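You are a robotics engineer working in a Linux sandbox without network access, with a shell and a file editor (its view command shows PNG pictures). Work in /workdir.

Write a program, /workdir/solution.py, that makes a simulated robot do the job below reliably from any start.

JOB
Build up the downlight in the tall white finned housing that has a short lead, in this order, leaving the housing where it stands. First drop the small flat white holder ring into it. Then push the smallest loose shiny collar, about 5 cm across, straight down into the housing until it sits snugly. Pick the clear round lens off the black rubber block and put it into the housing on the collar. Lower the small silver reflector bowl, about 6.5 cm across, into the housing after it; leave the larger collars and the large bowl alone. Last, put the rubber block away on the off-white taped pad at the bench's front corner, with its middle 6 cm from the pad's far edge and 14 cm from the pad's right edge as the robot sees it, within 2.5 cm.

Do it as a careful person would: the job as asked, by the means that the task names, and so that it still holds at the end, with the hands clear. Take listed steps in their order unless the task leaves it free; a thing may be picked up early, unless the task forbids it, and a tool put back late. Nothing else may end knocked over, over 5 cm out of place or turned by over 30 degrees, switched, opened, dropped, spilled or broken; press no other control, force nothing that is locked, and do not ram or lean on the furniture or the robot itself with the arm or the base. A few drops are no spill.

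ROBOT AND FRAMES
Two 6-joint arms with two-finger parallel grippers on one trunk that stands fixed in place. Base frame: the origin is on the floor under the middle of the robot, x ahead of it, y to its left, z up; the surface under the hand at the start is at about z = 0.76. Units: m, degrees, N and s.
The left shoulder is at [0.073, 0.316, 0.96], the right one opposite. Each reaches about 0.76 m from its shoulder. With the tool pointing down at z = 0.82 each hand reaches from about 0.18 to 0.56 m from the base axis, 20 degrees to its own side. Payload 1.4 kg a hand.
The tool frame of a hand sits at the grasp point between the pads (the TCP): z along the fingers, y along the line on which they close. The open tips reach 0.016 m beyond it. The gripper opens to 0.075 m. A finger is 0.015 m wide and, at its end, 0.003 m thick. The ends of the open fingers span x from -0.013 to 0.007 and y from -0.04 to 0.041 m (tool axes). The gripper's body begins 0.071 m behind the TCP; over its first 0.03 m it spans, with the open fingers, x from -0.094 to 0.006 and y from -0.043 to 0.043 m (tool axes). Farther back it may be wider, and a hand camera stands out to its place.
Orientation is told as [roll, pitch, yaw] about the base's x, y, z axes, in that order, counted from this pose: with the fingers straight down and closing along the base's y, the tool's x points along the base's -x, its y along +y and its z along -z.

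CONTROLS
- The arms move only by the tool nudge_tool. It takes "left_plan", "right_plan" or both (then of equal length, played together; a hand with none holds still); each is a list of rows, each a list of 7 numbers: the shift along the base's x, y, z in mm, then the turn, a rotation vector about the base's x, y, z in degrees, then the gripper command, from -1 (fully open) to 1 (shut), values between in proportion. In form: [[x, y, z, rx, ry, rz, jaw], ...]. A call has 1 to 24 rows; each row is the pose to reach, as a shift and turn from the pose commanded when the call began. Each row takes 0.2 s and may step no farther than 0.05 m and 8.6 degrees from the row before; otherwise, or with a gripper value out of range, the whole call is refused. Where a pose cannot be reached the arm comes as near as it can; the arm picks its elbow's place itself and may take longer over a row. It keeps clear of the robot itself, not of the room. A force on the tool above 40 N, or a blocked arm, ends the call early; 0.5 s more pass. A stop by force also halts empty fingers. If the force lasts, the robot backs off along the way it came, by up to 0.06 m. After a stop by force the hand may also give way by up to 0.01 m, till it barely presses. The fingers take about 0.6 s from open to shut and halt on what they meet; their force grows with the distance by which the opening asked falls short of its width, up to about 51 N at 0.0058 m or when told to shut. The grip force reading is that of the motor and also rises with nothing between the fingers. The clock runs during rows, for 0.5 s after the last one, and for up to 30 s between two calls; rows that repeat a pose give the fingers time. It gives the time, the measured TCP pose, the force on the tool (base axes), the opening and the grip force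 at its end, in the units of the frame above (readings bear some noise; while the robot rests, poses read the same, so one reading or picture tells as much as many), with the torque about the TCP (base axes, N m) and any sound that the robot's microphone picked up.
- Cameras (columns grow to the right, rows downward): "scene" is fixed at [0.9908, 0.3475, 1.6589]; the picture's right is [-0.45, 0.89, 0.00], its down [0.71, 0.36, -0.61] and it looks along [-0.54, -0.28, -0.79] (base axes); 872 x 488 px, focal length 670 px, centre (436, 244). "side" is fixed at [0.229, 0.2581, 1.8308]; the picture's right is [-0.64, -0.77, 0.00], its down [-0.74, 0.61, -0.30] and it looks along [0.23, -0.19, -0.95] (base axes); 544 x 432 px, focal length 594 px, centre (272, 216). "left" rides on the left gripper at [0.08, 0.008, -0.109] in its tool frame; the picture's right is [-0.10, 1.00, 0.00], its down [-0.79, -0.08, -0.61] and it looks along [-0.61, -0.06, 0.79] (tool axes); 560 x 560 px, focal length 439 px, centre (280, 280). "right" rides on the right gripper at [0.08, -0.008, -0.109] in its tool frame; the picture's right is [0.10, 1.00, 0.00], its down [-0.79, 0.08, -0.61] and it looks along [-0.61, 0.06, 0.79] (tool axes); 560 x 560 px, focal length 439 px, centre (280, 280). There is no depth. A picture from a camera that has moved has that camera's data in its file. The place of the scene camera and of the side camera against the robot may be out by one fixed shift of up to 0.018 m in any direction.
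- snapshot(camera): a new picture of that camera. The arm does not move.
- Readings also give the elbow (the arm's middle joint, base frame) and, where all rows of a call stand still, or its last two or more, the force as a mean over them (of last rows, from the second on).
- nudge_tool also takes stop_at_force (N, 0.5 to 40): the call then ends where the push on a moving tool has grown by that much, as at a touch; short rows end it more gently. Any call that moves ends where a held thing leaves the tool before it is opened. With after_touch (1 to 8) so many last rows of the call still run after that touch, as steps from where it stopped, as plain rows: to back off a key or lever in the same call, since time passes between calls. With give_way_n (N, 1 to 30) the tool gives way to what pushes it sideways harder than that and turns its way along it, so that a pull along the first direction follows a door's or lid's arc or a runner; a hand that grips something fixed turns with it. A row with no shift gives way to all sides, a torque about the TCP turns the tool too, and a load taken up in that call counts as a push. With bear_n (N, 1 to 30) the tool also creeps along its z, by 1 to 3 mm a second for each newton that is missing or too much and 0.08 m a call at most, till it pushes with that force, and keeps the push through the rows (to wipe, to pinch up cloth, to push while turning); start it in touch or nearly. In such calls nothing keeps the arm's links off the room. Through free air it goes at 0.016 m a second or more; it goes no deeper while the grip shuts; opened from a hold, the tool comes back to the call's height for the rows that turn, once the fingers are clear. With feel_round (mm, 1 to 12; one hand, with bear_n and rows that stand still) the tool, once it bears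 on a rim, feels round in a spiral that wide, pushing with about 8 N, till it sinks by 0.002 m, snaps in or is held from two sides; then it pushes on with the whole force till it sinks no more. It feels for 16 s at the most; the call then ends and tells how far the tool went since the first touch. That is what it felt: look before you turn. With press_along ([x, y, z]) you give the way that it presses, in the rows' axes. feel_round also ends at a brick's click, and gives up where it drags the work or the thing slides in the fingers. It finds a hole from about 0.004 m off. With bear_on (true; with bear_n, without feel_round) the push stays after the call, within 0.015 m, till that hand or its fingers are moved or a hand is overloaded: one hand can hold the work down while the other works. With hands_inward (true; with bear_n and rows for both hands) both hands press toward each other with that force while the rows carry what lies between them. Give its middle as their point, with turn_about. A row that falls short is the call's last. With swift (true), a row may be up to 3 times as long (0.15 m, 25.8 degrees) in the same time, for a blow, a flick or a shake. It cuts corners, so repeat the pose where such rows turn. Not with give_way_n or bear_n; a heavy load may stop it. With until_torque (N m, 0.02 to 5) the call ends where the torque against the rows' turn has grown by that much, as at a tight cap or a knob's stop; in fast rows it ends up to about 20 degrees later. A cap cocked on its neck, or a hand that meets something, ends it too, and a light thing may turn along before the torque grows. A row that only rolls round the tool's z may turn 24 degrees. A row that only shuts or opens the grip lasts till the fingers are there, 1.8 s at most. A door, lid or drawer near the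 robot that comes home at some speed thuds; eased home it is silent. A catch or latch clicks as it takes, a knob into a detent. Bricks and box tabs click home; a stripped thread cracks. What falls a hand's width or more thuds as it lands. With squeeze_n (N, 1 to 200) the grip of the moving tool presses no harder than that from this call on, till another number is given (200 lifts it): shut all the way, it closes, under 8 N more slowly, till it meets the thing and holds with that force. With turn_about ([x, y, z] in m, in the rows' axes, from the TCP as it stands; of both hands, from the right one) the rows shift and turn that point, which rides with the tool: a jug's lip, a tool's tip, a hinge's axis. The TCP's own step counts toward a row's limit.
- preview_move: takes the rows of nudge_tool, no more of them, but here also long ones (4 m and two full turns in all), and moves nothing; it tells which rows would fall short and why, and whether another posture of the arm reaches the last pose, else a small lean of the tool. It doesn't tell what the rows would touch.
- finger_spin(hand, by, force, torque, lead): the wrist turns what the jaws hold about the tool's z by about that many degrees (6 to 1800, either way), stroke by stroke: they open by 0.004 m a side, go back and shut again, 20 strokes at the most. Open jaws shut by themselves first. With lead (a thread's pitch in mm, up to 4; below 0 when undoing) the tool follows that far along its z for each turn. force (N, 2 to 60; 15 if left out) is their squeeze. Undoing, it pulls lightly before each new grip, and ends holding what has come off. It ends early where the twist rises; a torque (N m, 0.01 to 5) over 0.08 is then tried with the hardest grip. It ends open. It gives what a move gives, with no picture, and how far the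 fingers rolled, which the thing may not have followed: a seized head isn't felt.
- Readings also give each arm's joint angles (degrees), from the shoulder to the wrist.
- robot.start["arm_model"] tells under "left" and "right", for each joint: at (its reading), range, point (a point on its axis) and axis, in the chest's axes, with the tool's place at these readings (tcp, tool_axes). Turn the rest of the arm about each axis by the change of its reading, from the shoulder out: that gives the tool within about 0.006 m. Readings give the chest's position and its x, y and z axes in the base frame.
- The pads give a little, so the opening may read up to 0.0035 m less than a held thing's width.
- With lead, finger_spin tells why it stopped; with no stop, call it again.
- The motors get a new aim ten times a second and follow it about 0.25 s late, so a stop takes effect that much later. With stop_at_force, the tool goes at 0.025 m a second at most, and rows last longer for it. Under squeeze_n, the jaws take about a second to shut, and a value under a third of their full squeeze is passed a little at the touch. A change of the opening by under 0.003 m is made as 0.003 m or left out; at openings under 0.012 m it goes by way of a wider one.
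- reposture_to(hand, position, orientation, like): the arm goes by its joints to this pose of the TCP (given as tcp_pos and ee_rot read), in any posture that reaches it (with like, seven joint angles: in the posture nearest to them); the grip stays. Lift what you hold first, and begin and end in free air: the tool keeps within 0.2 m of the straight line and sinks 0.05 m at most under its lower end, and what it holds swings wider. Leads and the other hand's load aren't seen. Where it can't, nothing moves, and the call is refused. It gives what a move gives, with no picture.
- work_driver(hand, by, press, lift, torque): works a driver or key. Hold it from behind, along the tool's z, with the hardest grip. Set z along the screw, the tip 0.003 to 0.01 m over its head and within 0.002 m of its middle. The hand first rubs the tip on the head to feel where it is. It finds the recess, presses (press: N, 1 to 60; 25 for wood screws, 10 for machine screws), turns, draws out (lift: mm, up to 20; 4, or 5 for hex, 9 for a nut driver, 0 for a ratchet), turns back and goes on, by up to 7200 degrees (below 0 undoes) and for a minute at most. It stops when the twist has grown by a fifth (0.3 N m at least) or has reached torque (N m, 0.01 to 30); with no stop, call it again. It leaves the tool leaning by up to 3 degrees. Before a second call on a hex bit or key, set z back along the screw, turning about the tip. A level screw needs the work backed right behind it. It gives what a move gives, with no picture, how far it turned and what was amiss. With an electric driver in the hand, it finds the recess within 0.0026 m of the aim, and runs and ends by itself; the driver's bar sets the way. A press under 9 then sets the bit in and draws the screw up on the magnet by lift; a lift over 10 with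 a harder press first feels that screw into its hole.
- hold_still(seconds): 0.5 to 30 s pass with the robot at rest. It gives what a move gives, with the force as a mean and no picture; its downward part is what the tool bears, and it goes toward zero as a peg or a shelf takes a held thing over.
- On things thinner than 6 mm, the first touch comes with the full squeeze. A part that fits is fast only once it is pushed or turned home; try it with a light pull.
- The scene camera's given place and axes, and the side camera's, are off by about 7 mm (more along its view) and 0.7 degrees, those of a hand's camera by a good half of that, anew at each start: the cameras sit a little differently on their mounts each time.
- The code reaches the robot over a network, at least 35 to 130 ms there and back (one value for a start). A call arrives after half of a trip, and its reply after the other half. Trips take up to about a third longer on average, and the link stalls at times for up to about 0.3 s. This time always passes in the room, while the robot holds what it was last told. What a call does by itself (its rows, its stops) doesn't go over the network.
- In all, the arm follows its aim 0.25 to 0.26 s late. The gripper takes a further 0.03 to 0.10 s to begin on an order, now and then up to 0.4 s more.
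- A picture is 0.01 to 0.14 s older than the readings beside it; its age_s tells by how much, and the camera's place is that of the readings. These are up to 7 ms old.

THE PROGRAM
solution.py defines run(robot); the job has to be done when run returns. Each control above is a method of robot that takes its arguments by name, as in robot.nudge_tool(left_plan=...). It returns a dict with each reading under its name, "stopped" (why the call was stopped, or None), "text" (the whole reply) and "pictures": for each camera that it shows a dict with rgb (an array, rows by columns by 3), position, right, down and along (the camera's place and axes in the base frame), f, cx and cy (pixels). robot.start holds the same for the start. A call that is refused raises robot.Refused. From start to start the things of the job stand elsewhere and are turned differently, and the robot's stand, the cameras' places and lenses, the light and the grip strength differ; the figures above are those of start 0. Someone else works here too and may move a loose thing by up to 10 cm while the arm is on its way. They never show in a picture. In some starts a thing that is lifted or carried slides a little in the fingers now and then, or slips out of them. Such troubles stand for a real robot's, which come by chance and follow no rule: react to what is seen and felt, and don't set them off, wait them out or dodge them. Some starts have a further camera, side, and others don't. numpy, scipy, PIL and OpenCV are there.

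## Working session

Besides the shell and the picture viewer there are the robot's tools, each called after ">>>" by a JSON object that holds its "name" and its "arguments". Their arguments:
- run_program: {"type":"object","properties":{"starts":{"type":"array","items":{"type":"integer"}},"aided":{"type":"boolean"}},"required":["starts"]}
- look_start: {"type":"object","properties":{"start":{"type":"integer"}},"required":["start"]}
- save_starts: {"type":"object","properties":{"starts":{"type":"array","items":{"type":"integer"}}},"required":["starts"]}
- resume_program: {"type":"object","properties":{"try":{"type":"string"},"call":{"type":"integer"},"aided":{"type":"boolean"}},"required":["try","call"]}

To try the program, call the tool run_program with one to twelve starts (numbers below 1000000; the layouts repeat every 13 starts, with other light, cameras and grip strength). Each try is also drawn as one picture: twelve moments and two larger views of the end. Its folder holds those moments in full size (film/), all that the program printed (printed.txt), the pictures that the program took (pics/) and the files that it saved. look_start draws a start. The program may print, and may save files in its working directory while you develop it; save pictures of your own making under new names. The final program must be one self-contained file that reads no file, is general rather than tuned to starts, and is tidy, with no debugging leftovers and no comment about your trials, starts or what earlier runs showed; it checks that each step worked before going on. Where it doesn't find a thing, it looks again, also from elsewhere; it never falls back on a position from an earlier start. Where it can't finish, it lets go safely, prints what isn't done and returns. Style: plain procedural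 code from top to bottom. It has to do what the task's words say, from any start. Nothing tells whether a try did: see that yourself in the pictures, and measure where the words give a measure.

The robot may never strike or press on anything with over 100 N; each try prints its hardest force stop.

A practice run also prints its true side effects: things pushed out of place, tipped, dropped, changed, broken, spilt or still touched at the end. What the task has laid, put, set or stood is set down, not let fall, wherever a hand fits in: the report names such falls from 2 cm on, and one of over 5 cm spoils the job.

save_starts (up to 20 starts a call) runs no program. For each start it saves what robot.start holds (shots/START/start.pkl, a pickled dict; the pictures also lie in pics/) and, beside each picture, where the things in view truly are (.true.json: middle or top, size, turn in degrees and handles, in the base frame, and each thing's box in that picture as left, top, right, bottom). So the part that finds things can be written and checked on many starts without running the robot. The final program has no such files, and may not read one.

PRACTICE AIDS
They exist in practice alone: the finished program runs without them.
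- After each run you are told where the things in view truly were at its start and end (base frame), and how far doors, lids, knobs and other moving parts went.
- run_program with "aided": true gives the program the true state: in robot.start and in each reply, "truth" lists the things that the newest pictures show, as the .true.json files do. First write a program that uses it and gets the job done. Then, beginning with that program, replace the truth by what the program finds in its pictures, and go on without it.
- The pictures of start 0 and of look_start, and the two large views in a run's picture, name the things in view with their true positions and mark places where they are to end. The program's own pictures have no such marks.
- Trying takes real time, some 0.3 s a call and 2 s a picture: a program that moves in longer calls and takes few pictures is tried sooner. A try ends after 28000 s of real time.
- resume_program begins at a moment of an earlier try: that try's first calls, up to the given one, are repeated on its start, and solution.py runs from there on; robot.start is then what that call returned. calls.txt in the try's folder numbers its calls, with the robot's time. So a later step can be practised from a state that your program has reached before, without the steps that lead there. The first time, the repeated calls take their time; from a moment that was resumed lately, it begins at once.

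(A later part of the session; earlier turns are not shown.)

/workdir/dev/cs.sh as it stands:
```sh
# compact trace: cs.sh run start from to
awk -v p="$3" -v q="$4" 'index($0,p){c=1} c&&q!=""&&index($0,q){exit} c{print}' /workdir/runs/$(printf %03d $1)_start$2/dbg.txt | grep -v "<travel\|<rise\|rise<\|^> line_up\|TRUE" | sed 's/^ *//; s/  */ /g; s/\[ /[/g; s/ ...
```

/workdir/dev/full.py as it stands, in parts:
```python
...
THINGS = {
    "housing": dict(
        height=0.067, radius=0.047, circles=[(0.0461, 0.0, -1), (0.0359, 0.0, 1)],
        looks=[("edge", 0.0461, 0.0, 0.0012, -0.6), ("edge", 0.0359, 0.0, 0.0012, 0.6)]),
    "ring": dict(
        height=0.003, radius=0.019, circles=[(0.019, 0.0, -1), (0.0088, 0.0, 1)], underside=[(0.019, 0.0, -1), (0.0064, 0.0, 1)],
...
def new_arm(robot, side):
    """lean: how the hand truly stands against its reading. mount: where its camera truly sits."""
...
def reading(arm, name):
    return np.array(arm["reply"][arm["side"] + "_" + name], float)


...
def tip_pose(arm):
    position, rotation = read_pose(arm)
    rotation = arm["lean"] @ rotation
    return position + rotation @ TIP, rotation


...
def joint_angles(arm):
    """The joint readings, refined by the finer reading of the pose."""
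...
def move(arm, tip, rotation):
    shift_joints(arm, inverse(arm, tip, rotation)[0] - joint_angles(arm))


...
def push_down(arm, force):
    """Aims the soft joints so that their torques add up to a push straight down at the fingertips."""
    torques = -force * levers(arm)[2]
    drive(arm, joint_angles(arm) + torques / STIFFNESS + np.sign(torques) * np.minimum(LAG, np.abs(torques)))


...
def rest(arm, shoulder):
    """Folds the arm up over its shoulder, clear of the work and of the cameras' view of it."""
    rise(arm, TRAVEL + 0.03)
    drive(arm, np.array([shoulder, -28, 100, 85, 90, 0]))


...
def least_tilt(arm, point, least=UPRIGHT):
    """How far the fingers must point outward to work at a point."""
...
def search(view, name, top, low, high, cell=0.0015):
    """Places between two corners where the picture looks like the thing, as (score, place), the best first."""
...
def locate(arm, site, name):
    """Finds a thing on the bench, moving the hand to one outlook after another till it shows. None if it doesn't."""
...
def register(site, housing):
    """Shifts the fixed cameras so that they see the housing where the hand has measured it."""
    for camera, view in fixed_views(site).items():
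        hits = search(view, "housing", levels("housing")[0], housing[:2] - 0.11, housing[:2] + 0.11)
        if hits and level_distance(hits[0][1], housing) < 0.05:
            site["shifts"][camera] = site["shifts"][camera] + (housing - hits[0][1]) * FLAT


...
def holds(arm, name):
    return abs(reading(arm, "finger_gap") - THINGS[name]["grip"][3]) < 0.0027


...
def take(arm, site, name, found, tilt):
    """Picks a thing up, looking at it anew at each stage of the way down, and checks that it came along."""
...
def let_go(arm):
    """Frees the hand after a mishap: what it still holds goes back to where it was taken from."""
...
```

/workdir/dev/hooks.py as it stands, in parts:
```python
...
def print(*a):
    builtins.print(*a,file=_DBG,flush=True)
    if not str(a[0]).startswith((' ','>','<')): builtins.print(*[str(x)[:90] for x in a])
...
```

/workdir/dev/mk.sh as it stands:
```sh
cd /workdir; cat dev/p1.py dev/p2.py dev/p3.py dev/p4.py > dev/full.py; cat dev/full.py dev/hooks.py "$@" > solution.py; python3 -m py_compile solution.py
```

```bash
cd /workdir && cat dev/p3.py
```

```text
# ---------------------------------------------------------------- pictures

def as_view(picture):
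    grey = cv2.GaussianBlur(np.asarray(picture["rgb"], np.float32).mean(2), (0, 0), 0.8)
    return dict(grey=grey, slopes=np.gradient(grey)[::-1], free=np.ones(grey.shape, np.uint8), f=picture["f"],
                centre=np.array([picture["cx"], picture["cy"]]) - 0.5, position=np.array(picture["position"], float),
                axes=np.array([picture["right"], picture["down"], picture["along"]], float))


def project(view, points):
    local = (points - view["position"]) @ view["axes"].T
    return view["centre"] + view["f"] * local[..., :2] / np.maximum(local[..., 2:], 1e-3)


def sample(image, pixels):
    return map_coordinates(image, [pixels[..., 1], pixels[..., 0]], order=1, mode="constant")


def cover(view, points, margin=5):
    """Marks the part of the picture that the hull of the points takes up as hidden."""
    hull = cv2.convexHull(np.clip(project(view, points), -3000, 3000).astype(np.int32))
    cv2.fillConvexPoly(view["free"], hull, 0)
    cv2.polylines(view["free"], [hull], True, 0, 2 * margin)


def hide(view, name, top):
    """Returns the view without what the thing takes up in it."""
    view, thing = dict(view, free=view["free"].copy()), THINGS[name]
    cover(view, np.vstack([top + (thing["radius"] + 0.0015) * ring_of(16) - drop * UP for drop in (0, thing["height"])]), 2)
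    return view


def hand_view(arm):
    """A picture from the hand, with the camera's pose corrected and the gripper masked."""
    view = as_view(arm["robot"].snapshot(camera=arm["side"])["pictures"][arm["side"]])
    position, rotation = view["position"] + view["axes"].T @ arm["camera"][0], view["axes"].T @ arm["camera"][1]
    tool = arm["lean"] @ rotation @ TOOL_DOWN
    view["position"] = position + arm["lean"] @ (view["position"] - position) + tool @ arm["mount"]
    view["axes"] = view["axes"] @ arm["lean"].T
    view.update(tcp=position, tool=tool, gap=float(reading(arm, "finger_gap")))
    for side in (-1, 1):
        for k in range(len(FINGER) - 1):
            cover(view, position + finger_corners(FINGER[k:k + 2], view["gap"], side) @ tool.T)
    cover(view, position + box([-0.094, 0.007], [-0.07, 0.07], [-0.052, -0.1]) @ tool.T)
    return view


def normals(view, points, tangents, outward):
    pixels = project(view, points)
    along = project(view, points + 1e-4 * tangents) - pixels
    across = np.stack([along[:, 1], -along[:, 0]], 1) / (np.linalg.norm(along, axis=1)[:, None] + 1e-12)
    side = np.sum(across * (project(view, points + 1e-4 * outward) - pixels), 1)
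    return pixels, across * np.sign(side)[:, None]


def nearest_edges(view, pixels, across, polarity, reach):
    """Looks along each normal for the nearest edge that runs the right way. Returns the edges and their strength."""
    offsets = np.arange(-reach - 0.25, reach + 0.3, 0.25)
    places = pixels[:, None] + offsets[:, None] * across[:, None]
    x, y = (sample(slope, places) for slope in view["slopes"])
    slope, skew = x * across[:, :1] + y * across[:, 1:], np.abs(x * across[:, 1:] - y * across[:, :1])
    slope = np.where(polarity[:, None] == 0, np.abs(slope), slope * polarity[:, None])
    before, peak, after = slope[:, :-2], slope[:, 1:-1], slope[:, 2:]
    strength = peak * (peak >= before) * (peak > after) * (skew[:, 1:-1] < 0.4 * peak)
    best = np.arange(len(pixels)), np.argmax(np.sqrt(np.clip(strength, 0, 12)) * np.exp(-(offsets[1:-1] / reach) ** 2), 1)
    fine = 0.5 * (before - after)[best] / np.minimum((before - 2 * peak + after)[best], -1e-6)
    return pixels + (offsets[1:-1][best[1]] + 0.25 * np.clip(fine, -1, 1))[:, None] * across, strength[best]


def fit_edges(view, outline, guess, spread, reaches, slack=1.0):
    """Fits outline(values) -> (points, tangents, outward, polarity, visible) to the picture's edges.

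    The rows of spread are the likely errors of the guess.
    Returns the values and the share of the visible outline that lies on an edge.
    """
    values, used = np.array(guess, float), np.zeros(len(spread))
    for reach in reaches:
        points, tangents, outward, polarity, visible = outline(values)
        pixels, across = normals(view, points, tangents, outward)
        seen = visible & (sample(view["free"], pixels) > 0)
        edges, strength = nearest_edges(view, pixels, across, polarity, reach)
        weight, scale = seen * np.clip(strength / 4 - 0.25, 0, 1), max(0.35, reach / 5)
        slopes = np.array([np.sum((project(view, outline(values + 0.01 * step)[0]) - pixels) * across, 1)
                           for step in spread]).T / 0.01
        miss, change = np.sum((pixels - edges) * across, 1), np.zeros(len(spread))
        for _ in range(5):
            robust = weight / (1 + ((miss + slopes @ change) / scale) ** 2) / (3 * scale) ** 2
            change = np.linalg.solve(slopes.T @ (slopes * robust[:, None]) + np.eye(len(spread)),
                                     -slopes.T @ (robust * miss) - used)
        values, used = values + change @ spread, used + change
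    good = seen & (strength > 2) & (np.abs(miss + slopes @ change) < slack)
    return values, good.sum() / max(seen.sum(), 0.4 * visible.sum(), 1)


def best_fit(view, outline, starts, shifts, spread):
    """Tries each start of an outline at every shift, and fits the few that match the picture's edges best."""
    x, y = view["slopes"]
    steep = np.hypot(x, y) + 1e-3
    strong, disc = np.clip(steep / 3 - 0.33, 0, 1) * view["free"], cv2.getStructuringElement(cv2.MORPH_ELLIPSE, (5, 5))
    facing = np.array([cv2.dilate(strong * np.clip(((x * a + y * b) / steep - 0.87) / 0.1, 0, 1), disc)
                       for a, b, _ in ring_of(16).tolist()])
    matches = []
    for start in starts:
        points, tangents, outward, polarity, visible = outline(start)
        keep = np.flatnonzero(visible)[::2]
        across = normals(view, points, tangents, outward)[1][keep] * np.where(polarity[keep] < 0, -1, 1)[:, None]
        way = np.round(np.arctan2(across[:, 1], across[:, 0]) * 8 / np.pi).astype(int) % 16
        pixels = np.clip(np.round(project(view, points[keep] + shifts[:, None])), 0, np.array(x.shape[::-1]) - 1).astype(int)
        scores = np.maximum(*(facing[k, pixels[..., 1], pixels[..., 0]]
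                              for k in (way, (way + 8 * (polarity[keep] == 0)) % 16))).mean(1)
        matches += [(scores[k], np.r_[start[:3] + shifts[k], start[3:]]) for k in np.argsort(-scores)[:3]]
    starts = [start for _, start in sorted(matches, key=lambda match: -match[0])[:8]] + starts[:1]
    return max((fit_edges(view, outline, start, spread, (5, 4, 3, 2, 2)) for start in starts), key=lambda fit: fit[1])


def calibrate_mount(arm, view):
    """Finds where the hand's camera sits from the outline of the open fingers."""
    rows = []
    for side in (-1, 1):
        corners = np.array([(-0.019, 0, -0.004), (0.001, 0, 0.016), (0.007, 0, 0.016), (0.007, 0.0025, 0.016),
                            (0.007, 0.0066, -0.004)])
        corners = (corners + [0, view["gap"] / 2, 0]) * [1, side, 1]
        outward = [(0, -side, 0), (0, -side, 0), (0, 0, 1), (0, side, 0)]
        for a, b, out, count in zip(corners, corners[1:], outward, (14, 4, 4, 14)):
            rows += [(a + (b - a) * (k + 0.5) / count, (b - a) / np.linalg.norm(b - a), out) for k in range(count)]
    points, tangents, outward = (np.array(column) @ view["tool"].T for column in zip(*rows))
    ones = np.ones(len(points))

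    def outline(shift):
        return view["tcp"] + points + shift, tangents, outward, ones, ones > 0

    view = dict(view, free=np.ones_like(view["free"]))
    side = np.arange(-12, 13) * 0.001
    shift, quality = best_fit(view, outline, [np.zeros(3)], box(side, side, side[::3]) @ view["axes"], 0.01 * np.eye(3))
    if quality > 0.6:
        arm["mount"] = arm["mount"] - view["tool"].T @ shift
    return quality > 0.6


def round_outline(view, thing, circles):
    """The circles of a round thing as a function of (place, tilt about x and y, unused yaw)."""
    spokes = ring_of(72)
    local = np.vstack([radius * spokes + height * UP for radius, height, _ in circles])
    outward = np.vstack([spokes] * len(circles))
    tangents = np.cross(UP, outward)
    polarity = np.repeat([circle[2] for circle in circles], len(spokes))

    def outline(values):
        rotation = turn([values[3], values[4], 0])
        points = values[:3] + local @ rotation.T
        rays, visible = (view["position"] - points) @ rotation, np.ones(len(local), bool)
        for height, radius in thing.get("solid", []):
            passing = local + rays * ((height - local[:, 2]) / rays[:, 2])[:, None]
            visible &= (height <= local[:, 2]) | (np.hypot(*passing.T[:2]) > radius + 0.001)
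        return points, tangents @ rotation.T, outward @ rotation.T, polarity, visible

    return outline


def block_outline(view):
    """The silhouette of the block as a function of (place, tilt about x and y, yaw)."""
    rows = []
    for along, first, second in (np.roll(np.eye(3), k, 0) for k in range(3)):
        for a, b in ((first, second), (first, -second), (-first, second), (-first, -second)):
            rows += [((a + b + share * along) * (BLOCK - 0.001) / 2 - BLOCK * UP / 2, along, a, b)
                     for share in np.linspace(-0.85, 0.85, int(along @ BLOCK / 0.0025))]
    columns = [np.array(column) for column in zip(*rows)]

    def outline(values):
        rotation = turn([values[3], values[4], 0]) @ turn([0, 0, values[5]])
        local, tangents, a, b = (column @ rotation.T for column in columns)
        rays = view["position"] - values[:3] - local
        return values[:3] + local, tangents, a + b, np.ones(len(a)), np.sum(rays * a, 1) * np.sum(rays * b, 1) < 0

    return outline


def outlines_of(view, name):
    if name == "block":
        return [block_outline(view)]
    thing = THINGS[name]
    return [round_outline(view, thing, thing[face]) for face in ("circles", "underside") if face in thing]


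def best_of(fits):
    """The best fit of a thing: its place, its tilt, its yaw and how much of its outline fits."""
    values, quality = max(fits, key=lambda fit: fit[1])
    return dict(top=values[:3], tilt=np.r_[values[3:5], 0], yaw=values[5], quality=quality)


def measure_standing(view, name, guess, span, depth=0.016, tilt=3.0):
    """Fits a thing that stands about level, within span of a guess across the line of sight and depth in height."""
    distance = np.linalg.norm(guess - view["position"])
    sight, pitch = (guess - view["position"]) / distance, 3.5 * distance / view["f"]
    steep = min(sight[2], -0.3)
    side, along = (np.arange(-round(extent / step), round(extent / step) + 1) * step
                   for extent, step in ((span, pitch), (-depth / steep, 0.008)))
    level = view["axes"][:2] - np.outer(view["axes"][:2, 2] / steep, sight)
    shifts = box(side, side, along) @ np.vstack([level, sight])
    starts = [np.r_[guess, 0, 0, yaw] for yaw in (range(-90, 90, 6) if name == "block" else [0])]
    spread = np.diag([0.02, 0.02, max(depth, 0.0003), tilt, tilt, 10])
    return best_of(best_fit(view, outline, starts, shifts, spread) for outline in outlines_of(view, name))


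def measure_inside(view, housing, name):
    """Fits a part on its seat, as seen through the housing's mouth. Returns how far off the middle it lies, or None."""
    upright, mouth = turn(housing["tilt"]), np.zeros_like(view["free"])
    cv2.fillConvexPoly(mouth, project(view, housing["top"] + MOUTH * ring_of(36) @ upright.T).astype(np.int32), 1)
    view, seat = dict(view, free=view["free"] & mouth), housing["top"] - THINGS[name]["seat"] * upright @ UP
    if name == "reflector":
        # Its outline is much like the lens's, but its light side covers the dark gap round the collar.
        part = measure_standing(view, name, seat, 0.005, depth=0.001, tilt=2.0)
        bands = (project(view, housing["top"] - 0.02 * UP + radius * ring_of(72)) for radius in (0.027, 0.0335))
        inner, outer = (np.median(sample(view["grey"], band)[sample(view["free"], band) > 0]) for band in bands)
        there = inner > outer
    else:
        part = measure_standing(view, name, seat, 0.012, depth=0.004)
        there = part["quality"] > (0.7 if name == "lens" else 0.45)
    if there and name == "collar":
        # The bare ring has edges that pass for the collar's.
        ring = housing["top"] - THINGS["ring"]["seat"] * upright @ UP
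        there = measure_standing(view, "ring", ring, 0.012, depth=0.004)["quality"] < 0.66
    return upright.T @ (part["top"] - seat) * FLAT if there else None


def measure_held(view, name, guess, axis, enough):
    """Fits a thing in the fingers. Unless enough of it fits as before, it has shifted with the pads or slid down them."""
    closing, outlines = view["tool"][:, 1], outlines_of(view, name)
    before = np.r_[guess, turn_onto(UP, axis)[:2], np.degrees(np.arctan2(-closing[0], closing[1]))]
    still = np.diag([1e-4, 1e-4, 1e-4, 0.2, 0.2, 3])
    found = best_of((before, fit_edges(view, outline, before, still, (2, 2), 1.5)[1]) for outline in outlines)
    if found["quality"] > enough:
        return found
    # Too little of the smaller parts shows to tell their distance from the camera, so they keep their place outward.
    ways, spread = np.array([closing, UP, np.cross(closing, UP)]), np.diag([0.002, 0.002, 0.002, 1.5, 1.5, 3.0])
    spread[:3, :3] = ways * [[0.002], [0.002], [0.002 if name in ("reflector", "block") else 0.00015]]
    shifts = box(np.arange(-3, 4), np.arange(-6, 4), [0]) @ ways * 0.001
    return best_of(best_fit(view, outline, [before], shifts, spread) for outline in outlines)


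def top_view(view, image, low, size, height, cell):
    """The picture as seen from straight above, for things at the given height."""
    x, y = np.mgrid[:size[0], :size[1]] * cell
    pixels = project(view, np.stack([x + low[0], y + low[1], np.full(x.shape, height)], -1)).astype(np.float32)
    return cv2.remap(image, pixels[..., 0], pixels[..., 1], cv2.INTER_LINEAR)


def search(view, name, top, low, high, cell=0.0015):
    """Places between two corners where the picture looks like the thing, as (score, place), the best first."""
    size, layers, total = tuple(int(n) for n in (np.subtract(high, low) / cell)), {}, 0
    fineness = cell * view["f"] / (view["position"][2] - top)
    grey = cv2.GaussianBlur(view["grey"], (0, 0), max(0.1, 0.3 * fineness))
    for cue, radius, height, width, weight in THINGS[name]["looks"]:
        if height not in layers:
            light = cv2.GaussianBlur(np.log(top_view(view, grey, low, size, top + height, cell) + 15), (0, 0), 0.6)
            free = cv2.erode(top_view(view, view["free"], low, size, top + height, cell), np.ones((5, 5)))
            dark = np.minimum((cv2.morphologyEx(light, cv2.MORPH_CLOSE, np.ones((47, 47))) - light) / 0.4, 1)
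            layers[height] = dark, np.array(np.gradient(light)), free.astype(np.float32)
        dark, slopes, free = layers[height]
        half = int((radius + 3 * width) / cell) + 2
        spokes = np.mgrid[-half:half + 1, -half:half + 1].astype(np.float32)
        length = np.maximum(np.hypot(*spokes), 1e-3)
        band = np.exp(-0.5 * ((length * cell - radius) / width) ** 2)
        band /= band.sum()
        steep = np.hypot(*slopes)
        pairs = dict(edge=zip(slopes / np.maximum(steep, 0.05), band * spokes / length),
                     busy=[(np.minimum(steep / 0.08, 1), band)], dark=[(dark, band)])[cue]
        share = cv2.filter2D(free, -1, band, borderType=cv2.BORDER_CONSTANT)
        value = sum(cv2.filter2D(image * free, -1, kernel, borderType=cv2.BORDER_CONSTANT) for image, kernel in pairs)
        total = total + np.where(share > 0.35, weight * value / np.maximum(share, 0.7 if cue == "edge" else 0.1), -9)
    peaks = np.argwhere((total == maximum_filter(total, 25)) & (total > 0.45))
    return sorted(((float(total[tuple(peak)]), np.r_[low + peak * cell, top]) for peak in peaks), key=lambda p: -p[0])


def pad_goal(view):
    """Where the block belongs as this picture has it, from the pad's far and right edges; None if they don't show."""
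    low, size, cell = np.array([0.05, -0.65]), (190, 250), 0.004
    free = top_view(view, view["free"], low, size, PAD_TOP, cell).astype(np.float32)
    light = np.log(top_view(view, view["grey"], low, size, PAD_TOP, cell) + 15)
    light = np.clip(light - np.median(light[free > 0]), -0.1, 0.5) * free
    grid, matches = np.moveaxis(np.mgrid[-60:61, -60:61] * cell, 0, -1), []
    for yaw in range(-30, 31, 5):
        beyond = (np.abs(grid @ turn([0, 0, yaw])[:2, :2]) - PAD / 2).max(-1)
        inner, outer = (beyond < 0) & (beyond > -0.04), (beyond > 0) & (beyond < 0.03)
        score = cv2.filter2D(light, -1, (inner / inner.sum() - outer / outer.sum()).astype(np.float32))
        matches.append((score.max(), *(low + cell * np.array(np.unravel_index(score.argmax(), size))), yaw))
    score, *guess = max(matches)
    shares = np.linspace(-0.9, 0.9, 50)[:, None]
    outward = np.repeat([[1.0, 0, 0], [0, -1.0, 0], [0, 1.0, 0]], len(shares), 0)
    tangents = np.cross(UP, outward)
    unit = outward + np.vstack([shares] * 3) * tangents

    def outline(values):
        rotation = turn([0, 0, values[2]])
        points = np.r_[values[:2], PAD_TOP] + unit * np.r_[PAD[0], values[3], 0] / 2 @ rotation.T
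        return points, tangents @ rotation.T, outward @ rotation.T, -np.ones(len(unit)), np.ones(len(unit), bool)

    values, quality = fit_edges(view, outline, np.r_[guess, PAD[1]], np.diag([0.02, 0.02, 5, 0.015]), (8, 6, 4, 3, 2), 1.5)
    if score < 0.12 or quality < 0.45:
        return None
    return np.r_[values[:2], PAD_TOP] + turn([0, 0, values[2]]) @ ([PAD[0] / 2, -values[3] / 2, 0] + FROM_PAD_EDGES)
```

```bash
cd /workdir && cat > dev/t30.py <<'E'
import re,glob,sys,numpy as np
# per ring pick: measured top, tip at grip, tip after lift, true bottom after lift, outcome
for f in sorted(glob.glob('runs/0[4-9]*_start*/dbg.txt')):
    L=open(f).read().split('\n')
    for i,l in enumerate(L):
        if l.startswith("> take ['ring'"):
            top=tip=None; out='ok'; rows=[]; tgt=None
            for m in L[i+1:]:
                if m.startswith('  release') or m.startswith('> let_go'): break
                if 'confirm ring' in m: top=float(re.search(r'\[\s*[\d.]+\s+[-\d.]+\s+([\d.]+)\s*\]',m[8:]).group(1))
                g=re.search(r'tip \[\s*([-\d.]+)\s+([-\d.]+)\s+([-\d.]+)\s*\].*gap ([\d.]+)/(\d+)',m)
                if g and 'gap>0.0' in m and tip is None: tip=float(g.group(3)); gap=g.group(4)+'/'+g.group(5); pre=last
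                elif g and tip is not None:
                    b=re.search(r'bot (\d+) t(\d+)',m)
                    if b: rows.append('%.0f/%s'%(int(b.group(1))-float(g.group(3))-(760-tip),b.group(2)))
                if g: last=float(g.group(3)); 
                if 'raised' in m and out=='ok': out=m.split('RuntimeError')[-1][2:30]
            if tip: print(f[5:17].ljust(12),re.search(r'(\d+)\]',l).group(1),'pre %.1f grip %.1f'%(pre-top,tip-top),gap,' '.join(rows[:9]),'|',out)
E
python3 dev/t30.py
```

```text
043_start16/ 23 pre -4.9 grip -5.0 37.2/14 -2/1 -1/0 -1/1 -1/2 -2/2 -91/0 | stopped (left hand): the hel
043_start17/ 29 pre -3.5 grip -3.5 36.6/15 -18/0 | stopped (left hand): the hel
043_start17/ 29 pre -4.1 grip -4.0 36.6/15 -2/1 -1/1 -1/0 -1/0 -2/1 -4/2 -3/1 -2/1 -2/1 | ok
043_start20/ 33 pre -2.7 grip -2.8 36.6/12 -2/2 -1/0 -1/0 -1/1 -2/1 -4/2 -4/3 -3/3 -3/3 | ok
043_start24/ 23 pre -3.9 grip -3.7 37.1/15 -2/1 -2/1 -1/1 -2/2 -2/3 -3/3 -2/3 -3/3 | ok
043_start27/ 23 pre -4.1 grip -4.2 37.1/12 -2/1 -1/0 -1/1 -1/0 -0/1 -1/1 -1/1 -1/1 -0/0 | ok
043_start28/ 23 pre -4.1 grip -4.0 36.6/12 -2/1 -1/0 -1/0 -108/180 | stopped (left hand): the hel
046_start17/ 29 pre -3.3 grip -3.2 36.6/14 -2/1 -1/1 -1/1 -1/0 -2/0 -4/1 -4/2 -2/1 -2/2 | ok
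046_start27/ 23 pre -4.6 grip -4.6 37.1/12 -2/1 -1/1 -2/1 -0/1 -1/1 -1/1 -1/1 -1/2 -2/2 | ok
046_start28/ 23 pre -4.5 grip -4.4 36.6/13 -2/1 -1/1 -2/0 -2/1 -0/2 -1/0 0/0 | ok
046_start32/ 33 pre -3.3 grip -3.3 36.7/12 -2/1 -2/0 -2/0 -2/1 -4/1 -4/1 -3/1 -3/1 -3/1 | ok
046_start33/ 31 pre -3.5 grip -3.5 36.2/13 -15/0 | stopped (left hand): the hel
046_start33/ 31 pre -3.6 grip -3.5 36.8/10 -2/1 -1/1 -0/1 -1/1 -3/2 -4/2 -4/2 -3/2 -3/3 | ok
046_start39/ 33 pre -2.9 grip -2.6 37.0/13 -2/1 -1/1 -1/1 -1/1 -2/1 -1/2 -2/1 -2/1 -1/2 | ok
050_start29/ 23 pre -5.6 grip -5.7 37.1/13 -2/1 -3/2 -116/0 | stopped (left hand): the hel
050_start29/ 23 pre -3.9 grip -4.4 36.2/12 -16/0 | stopped (left hand): the hel
050_start29/ 23 pre -3.1 grip -4.2 36.2/12 -2/2 -1/1 -2/1 -2/2 -2/2 -2/3 -1/3 -1/3 -2/5 | ok
050_start30/ 29 pre -3.5 grip -3.2 36.6/13 -2/1 -1/1 -0/1 -1/1 -1/1 -4/2 -4/2 -2/2 -2/2 | ok
050_start31/ 25 pre -3.9 grip -4.0 36.7/13 -1/1 -2/0 -0/1 -0/1 -0/1 -2/2 -2/2 -2/3 -2/3 | ok
050_start34/ 25 pre -2.7 grip -4.1 37.0/12 -2/1 -1/0 -1/0 -2/1 -2/1 -2/1 -3/1 -2/1 | ok
050_start35/ 25 pre -3.7 grip -3.6 37.0/13 -2/2 -1/1 -1/1 -0/0 -1/1 -3/2 -2/1 -1/1 -1/1 | ok
050_start36/ 23 pre -3.5 grip -2.5 0.0/23  | the fingers missed the ring'
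050_start36/ 25 pre -3.3 grip -4.1 36.7/14 -1/1 -0/1 -3/3 -4/3 -4/4 -3/3 -3/4 -4/4 -3/3 | ok
051_start37/ 23 pre -4.3 grip -4.4 37.0/11 -2/1 -1/1 -1/2 -2/3 -2/3 -2/3 -2/3 -2/3 -2/3 | ok
051_start38/ 23 pre -3.8 grip -3.8 37.0/14 -1/1 -1/0 -0/1 -1/1 -1/2 -2/3 -3/2 -2/2 -3/3 | ok
051_start40/ 23 pre -4.2 grip -4.2 37.0/12 -1/1 -1/0 -1/0 -0/0 0/1 -1/1 -1/1 -1/2 -2/2 | ok
051_start41/ 23 pre -3.7 grip -4.0 36.5/12 -2/1 -0/0 -0/1 -1/1 -1/1 -1/2 -1/2 -1/2 -1/2 | ok
051_start45/ 33 pre -1.6 grip -1.8 37.1/15 -1/2 -2/1 -1/1 -6/2 -4/2 -4/1 -2/1 -3/1 -2/1 | ok
051_start46/ 33 pre -3.4 grip -2.8 36.9/12 -2/2 -1/0 -1/1 -2/1 -2/1 -4/2 -2/2 -3/2 | ok
051_start52/ 33 pre -2.7 grip -2.9 36.0/10 -2/1 -1/0 -1/1 -1/1 -2/1 -3/2 -3/1 -1/0 -2/2 | ok
051_start58/ 33 pre -2.8 grip -3.2 36.9/13 -2/1 -1/0 -1/1 -3/1 -5/2 -4/1 -2/1 -2/1 -4/2 | ok
053_start100 25 pre -5.7 grip -5.5 36.7/12 -18/0 | stopped (left hand): the hel
053_start100 25 pre -3.5 grip -3.4 36.7/12 -3/1 -1/0 -4/3 -5/6 -7/7 -5/1 -4/1 -3/0 | ok
053_start101 23 pre -4.3 grip -4.2 36.9/12 -2/1 -1/0 -2/1 -1/1 -3/1 -2/1 -3/2 -3/2 -4/2 | ok
053_start102 23 pre -3.6 grip -3.5 36.7/12 -2/1 -2/1 -3/1 -3/1 -3/2 -4/2 -3/2 -3/2 -4/2 | ok
053_start103 23 pre -4.3 grip -4.3 37.2/15 -1/0 -1/1 0/0 -1/0 -1/1 -1/1 -3/3 -2/2 -2/3 | ok
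053_start104 33 pre -2.3 grip -2.4 37.2/13 -1/1 -0/0 -0/0 -1/0 -2/1 -3/1 -2/1 -2/1 -2/1 | ok
053_start105 23 pre -4.5 grip -4.2 37.1/11 -1/1 -1/1 -1/1 -1/1 -0/0 -1/1 -0/1 -1/1 -2/2 | ok
053_start106 23 pre -5.1 grip -4.9 36.8/13 -1/1 -1/0 -2/1 -2/1 -1/1 -2/3 -2/2 -1/2 -1/2 | ok
053_start107 23 pre -4.1 grip -4.0 37.2/14 -2/1 -2/0 -2/0 -1/1 -2/2 -1/2 -0/2 -0/2 0/2 | ok
053_start108 29 pre -2.6 grip -3.1 36.6/14 -2/1 -1/0 -0/0 -1/1 -2/1 -4/2 -3/1 -2/0 -2/2 | ok
053_start109 25 pre -4.3 grip -4.3 36.8/13 -2/1 -1/1 -0/1 0/1 -0/2 -1/2 -3/2 -1/3 -2/3 | ok
053_start110 33 pre -3.3 grip -3.0 37.1/16 -2/1 -1/0 -1/1 -2/0 -3/1 -4/2 -4/2 -3/2 -3/2 | ok
053_start111 33 pre -2.6 grip -2.2 36.7/12 -1/1 -120/180 | stopped (left hand): the hel
053_start111 33 pre -2.7 grip -2.8 36.9/12 -1/179 -2/179 -1/180 -2/179 -1/179 -2/178 -2/178 -2/178 | ok
059_start102 23 pre -4.1 grip -4.0 37.0/14 -2/1 -3/1 -1/1 -2/2 -3/3 -3/3 -3/4 -3/4 -2/4 | ok
059_start109 25 pre -4.8 grip -4.6 36.8/13 -2/1 -1/1 -0/1 -0/1 -1/2 -1/2 -2/2 -1/3 -2/3 | ok
059_start111 33 pre -2.5 grip -2.5 36.9/11 -2/1 -1/1 -1/1 -1/1 -3/1 -3/1 -3/2 -5/2 -3/2 | ok
059_start112 25 pre -4.1 grip -4.0 37.4/12 -2/1 -0/0 -1/1 -2/1 -3/1 -3/1 -1/1 -2/1 | ok
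059_start113 25 pre -3.4 grip -3.9 37.0/13 -2/1 -117/0 | stopped (left hand): the hel
059_start113 25 pre -3.4 grip -3.8 36.7/14 -2/1 -1/0 -1/0 -1/0 -4/1 -3/1 -1/1 -3/1 -2/1 | ok
059_start114 23 pre -3.6 grip -3.9 37.1/12 -2/1 -1/0 -2/3 -3/3 -4/4 -3/4 -3/4 -4/5 -4/4 | ok
059_start115 23 pre -4.1 grip -4.5 36.9/14 -2/1 -2/0 -2/1 -2/1 -2/2 -2/2 -3/3 -4/3 -4/2 | ok
059_start116 23 pre -3.9 grip -3.8 37.0/14 -1/1 0/0 0/1 -0/1 -1/2 -2/2 -2/3 -2/2 -1/2 | ok
063_start109 25 pre -4.1 grip -4.3 36.6/12 -1/1 -1/1 -1/1 -1/1 -1/2 -2/2 -4/3 -61/0 | stopped (left hand): the hel
063_start111 33 pre -2.6 grip -2.5 36.9/12 -2/0 -1/1 -1/0 -1/0 -2/1 -4/2 -4/2 -3/2 -4/2 | ok
063_start117 33 pre -3.8 grip -3.9 37.1/13 -2/1 0/0 -2/3 -5/6 -4/5 -4/5 -5/5 -4/5 | ok
063_start118 23 pre -3.6 grip -3.4 36.8/12 -2/1 -1/0 -1/1 0/1 -1/1 -1/1 -1/1 -2/3 -2/2 | ok
063_start119 23 pre -4.1 grip -4.1 36.7/14 -2/1 -2/3 -116/45 | stopped (left hand): the hel
063_start120 23 pre -4.6 grip -0.7 0.0/18  | the fingers missed the ring'
063_start120 23 pre -4.1 grip -4.0 37.1/14 -2/1 -1/0 -1/0 -1/1 -1/1 -2/2 -1/2 -1/2 0/2 | ok
063_start123 33 pre -3.6 grip -3.5 36.7/14 -2/1 -1/0 -2/1 -3/1 -4/2 -4/1 -3/1 | ok
063_start124 33 pre -3.3 grip -3.4 36.7/11 -2/1 -1/1 -0/0 -1/1 -2/1 -3/1 -2/2 -3/2 | ok
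```

```bash
cd /workdir && ls dev; cat dev/x19.py; W=150 sh dev/cs.sh 63 109 "> take ['ring', 25]" "> take ['collar" | tail -n +1 | cut -c1-140 | head -70
```

```text
an4.py
an4b.py
an4c.py
an5.py
an6.py
ba.py
base.py
cal.py
core.py
core_old.py
cs.sh
data.py
dbg.py
e1.py
e10.py
e11.py
e12.py
e13.py
e2.py
e3.py
e4.py
e5.py
e6.py
e7.py
e8.py
e9.py
ed.py
fing.py
full.py
hooks.py
kin.py
lg.py
meas.py
mk.sh
p1.py
p1_v3.py
p1_v4.py
p1_v5.py
p1_v6.py
p1_v7.py
p1_v8.py
p1_v9.py
p2.py
p2_v2.py
p2_v3.py
p2_v4.py
p2_v5.py
p2_v6.py
p2_v7.py
p2_v8.py
p2_v9.py
p3.py
p3_v1.py
p3_v2.py
p3_v3.py
p3_v4.py
p3_v5.py
p3_v6.py
p3_v7.py
p3_v8.py
p3_v9.py
p4.py
p4_v1.py
p4_v2.py
p4_v3.py
p4_v4.py
p4_v5.py
p4_v6.py
p4_v7.py
p4_v8.py
p4_v9.py
pairs.py
rect.py
rz.py
show.py
sm.sh
t1.py
t10.py
t11.py
t12.py
t13.py
t14.py
t15.py
t16.py
t17.py
t18.py
t19.py
t2.py
t20.py
t21.py
t22.py
t23.py
t24.py
t25.py
t26.py
t27.py
t3.py
t30.py
t4.py
t5.py
t6.py
t7.py
t8.py
t9.py
tips.py
tr.sh
tri.py
view.py
vis.py
x1.py
x10.py
x11.py
x12.py
x13.py
x14.py
x15.py
x16.py
x17.py
x18.py
x19.py
x2.py
x3.py
x4.py
x5.py
x6.py
x7.py
x8.py
x9.py
xr.py

def _run(robot):
    arm,site=_resumed(robot,HOUSING); P=builtins.print; _R['entry']=1
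    site.update(hands={n:['left'] for n in THINGS},loose=['housing','reflector'],shifts={'scene':np.zeros(3)},aside=np.zeros(3))
    set_gap(arm,0.075); locate(arm,site,'housing'); k=0
    while k<N:
        try:
            found=locate(arm,site,'reflector')
            take(arm,site,'reflector',found,max(least_tilt(arm,site['places']['housing']),least_tilt(arm,found['top'])))
            while k<N:
                outward = turn([0, 0, bearing(arm, site["places"]["housing"])+SW[k%len(SW)]])[:, 0]
                line_up(arm,site,.0025*outward,.0015,DIP); k+=1
                aside=.0025*outward; rim=site['places']['housing']
                for _ in range(3):
                    if waist(arm)[2] > rim[2] + 0.0075:
                        trim(arm, rim + 0.0065 * UP + aside - waist(arm))
                trim(arm, (rim - 0.004 * outward - waist(arm)) * FLAT)
                for _ in range(2):
                    if waist(arm)[2] > rim[2] - 0.007:
                        trim(arm, (rim[2] - 0.011 - waist(arm)[2]) * UP)
                P(SW[(k-1)%len(SW)],waist(arm)[2] < rim[2] - 0.007,end='; ')
                up(arm,outward)
        except RuntimeError as t: P(t); let_go(arm)

def up(arm,outward): trim(arm,.012*UP+.002*outward); trim(arm,.012*UP)
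> take ['ring', 25] t=10.1 call=14
. 15 gap>52.0 tip [466.3 426.9 908.1] 52.0/0
[2] confirm ring [510.5 433. 767.2] d [-4.7 -3.9 -0.6] tilt [1.5 -0.7] q 0.98
. 19 move<take tip [509.2 431.2 777.2] 52.0/0
[3] confirm ring [452.1 395.1 784.9] d [-57.8 -36.6 17.6] tilt [0.1 -0.2] q 0.08
< raised take RuntimeError('the ring is not to be seen under the hand')
ring: the ring is not to be seen under the hand
> let_go [] t=15.3 call=20
. 23 gap>75.0 tip [511.4 431.5 883.6] 75.0/0
> look_inside ['ring'] t=19.9 call=23
. 24 travel<look_at tip [551.7 332.9 895.2] 75.0/0
. 25 travel<look_at tip [591.8 233.1 907.5] 75.0/0
[4] look_inside housing [594.6 126.8 834.8] d [-2. -1.1 4. ] tilt [-1.6 0.7] q 0.88
[5] look_inside ring [597. 127.5 776.6] d [2.9 2. -9.3] tilt [-0.4 -0.1] q 0.23
< tip [633.5 135.1 916.5] gap 75.0 None
> locate ['ring'] t=23.1 call=27
. 30 travel<look_at tip [539. 256.4 915.1] 75.0/0
[6] confirm ring [473.9 378.1 766.8] d [-1.6 0.6 3.8] tilt [-0.2 -0.1] q 0.93
> take ['ring', 25] t=27.5 call=32
. 33 gap>52.0 tip [440.8 374.5 911.4] 52.0/0
[7] confirm ring [474.8 380.8 766.8] d [1.3 2.2 0. ] tilt [-0.2 0.1] q 0.99
. 37 move<take tip [473.8 380.2 777. ] 52.0/0
[8] confirm ring [474.7 382.4 766.4] d [-0.2 1.4 -0.4] tilt [0. -0.2] q 0.99
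. 39 move<take tip [474.2 381.3 762.3] 52.0/0
. 40 gap>0.0 tip [476.2 381.7 762.1] 36.6/12
. 41 move<take tip [473.9 381.5 780.3] 36.6/12 rin-H [-121 249] bot 777 t1
[9] see_load ring [472.4 381.6 787.1] d [0.1 -0.5 2.5] tilt [-0.3 2.9] q 0.81
> put_in ['ring'] t=37.4 call=42
. 44 travel<line_up tip [504.5 317.2 878.2] 36.6/12 rin-H [-89 185] bot 875 t1
. 45 travel<line_up tip [534.2 254.7 877.3] 36.6/12 rin-H [-60 123] bot 874 t1
. 46 travel<line_up tip [562.9 190. 876. ] 36.6/12 rin-H [-30 60] bot 873 t2
[10] see_load ring [594.8 128.9 848.3] d [0. 0.1 1.5] tilt [1. 2.5] q 0.65
[11] rim [597.6 129.2 832.3] d [0.9 1.3 1.4] tilt [-1.4 0.3] q 0.95
STOPPED reposture_to stopped (left hand): the held thing left the tool; the commanded pose is now the measured one 
. 50 trim<line_up tip [593.8 131.6 839. ] 25.6/0 rin-H [-7 -9] bot 776 t0
< raised line_up RuntimeError('stopped (left hand): the held thing left the tool; the commanded pose is now the measured one')
< raised put_in RuntimeError('stopped (left hand): the held thing left the tool; the commanded pose is now the measured one')
ring: stopped (left hand): the held thing left the tool; the commanded pose is now the measured one
> let_go [] t=45.1 call=50
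. 54 gap>75.0 tip [592.6 131.9 871.5] 75.0/0 rin-H [-7 -9] bot 776 t0
> look_inside ['ring'] t=51.6 call=54
[12] look_inside housing [595.5 130.7 834.5] d [-2.2 0.8 2.1] tilt [-0.3 0.4] q 0.93
[13] look_inside ring [587.8 121.8 786.5] d [-7.4 -8.6 1. ] tilt [0.1 0. ] q 0.80
< tip [634.3 138.2 916.6] gap 75.0 [-7.4 -8.6 0. ]
> build_in ['collar'] t=53.0 call=56
> locate ['collar'] t=53.0 call=56
. 59 travel<look_at tip [551.3 127.8 923.8] 75.0/0 rin-H [-7 -9] bot 776 t0
. 60 travel<look_at tip [465.5 115.5 929.9] 75.0/0 rin-H [-7 -9] bot 776 t0
[14] confirm collar [406.6 84.1 784.8] d [1.6 -0.9 -3.2] tilt [-0.4 0.7] q 0.81
```

```bash
cd /workdir && cat > dev/x20.py <<'E'

_sg=set_gap
def set_gap(arm,gap,**k):
    if gap==0 and _R.get('var')=='B' and 'squeeze_n' in k: push_down(arm,4)
    _sg(arm,gap,**k)
def _run(robot):
    left, right = new_arm(robot, "left"), new_arm(robot, "right"); arm=left; P=builtins.print
    left["inward"], right["inward"] = -1, 1
    site = dict(robot=robot, left=left, right=right, places={}, aside=np.zeros(3),loose=["housing", "ring", "reflector", "lens", "collar"],
                hands={name: ["left"] for name in THINGS},shifts={camera: np.zeros(3) for camera in ("scene", "side") if camera in robot.start["pictures"]})
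    if tip_pose(right)[0][1] > -0.25: rest(right, joint_angles(right)[0])
    register(site,locate(left, site, "housing")['top'])
    k0=int(abs(reading(left,'tcp_pos')).sum()*1e4)
    found=locate(arm,site,'ring')
    for k in range(12):
        v=_R['var']='ABCD'[(k+k0)%4]; THINGS['ring']['squeeze']=dict(A=15,B=15,C=6,D=50)[v]; n=-1
        THINGS['ring']['grip']=(.0045,.052,0,dict(A=.0365,B=.0365,C=.037,D=.0355)[v])
        try:
            take(arm,site,'ring',found,max(least_tilt(arm,site['places']['housing']),least_tilt(arm,found['top'])))
            g=reading(arm,'finger_gap'); tip,rot=tip_pose(arm)
            for n in range(14):
                move(arm,tip+[(0,0,.0),(.015,.025,.01),(0,0,.03),(-.015,-.025,.01)][n%4],rot)
                if not holds(arm,'ring'): raise RuntimeError('gone')
            P(v,'ok%.1f'%(g*1e3),end='; ')
        except RuntimeError as t: P(v,n,str(t)[:12],end='; ')
        _R['var']=''
        let_go(arm)
        t=_R['T'].get('holder ring')
        found=locate(arm,site,'ring')
        if not found: break
E
sh dev/mk.sh dev/x20.py
```

```text
(no output)
```

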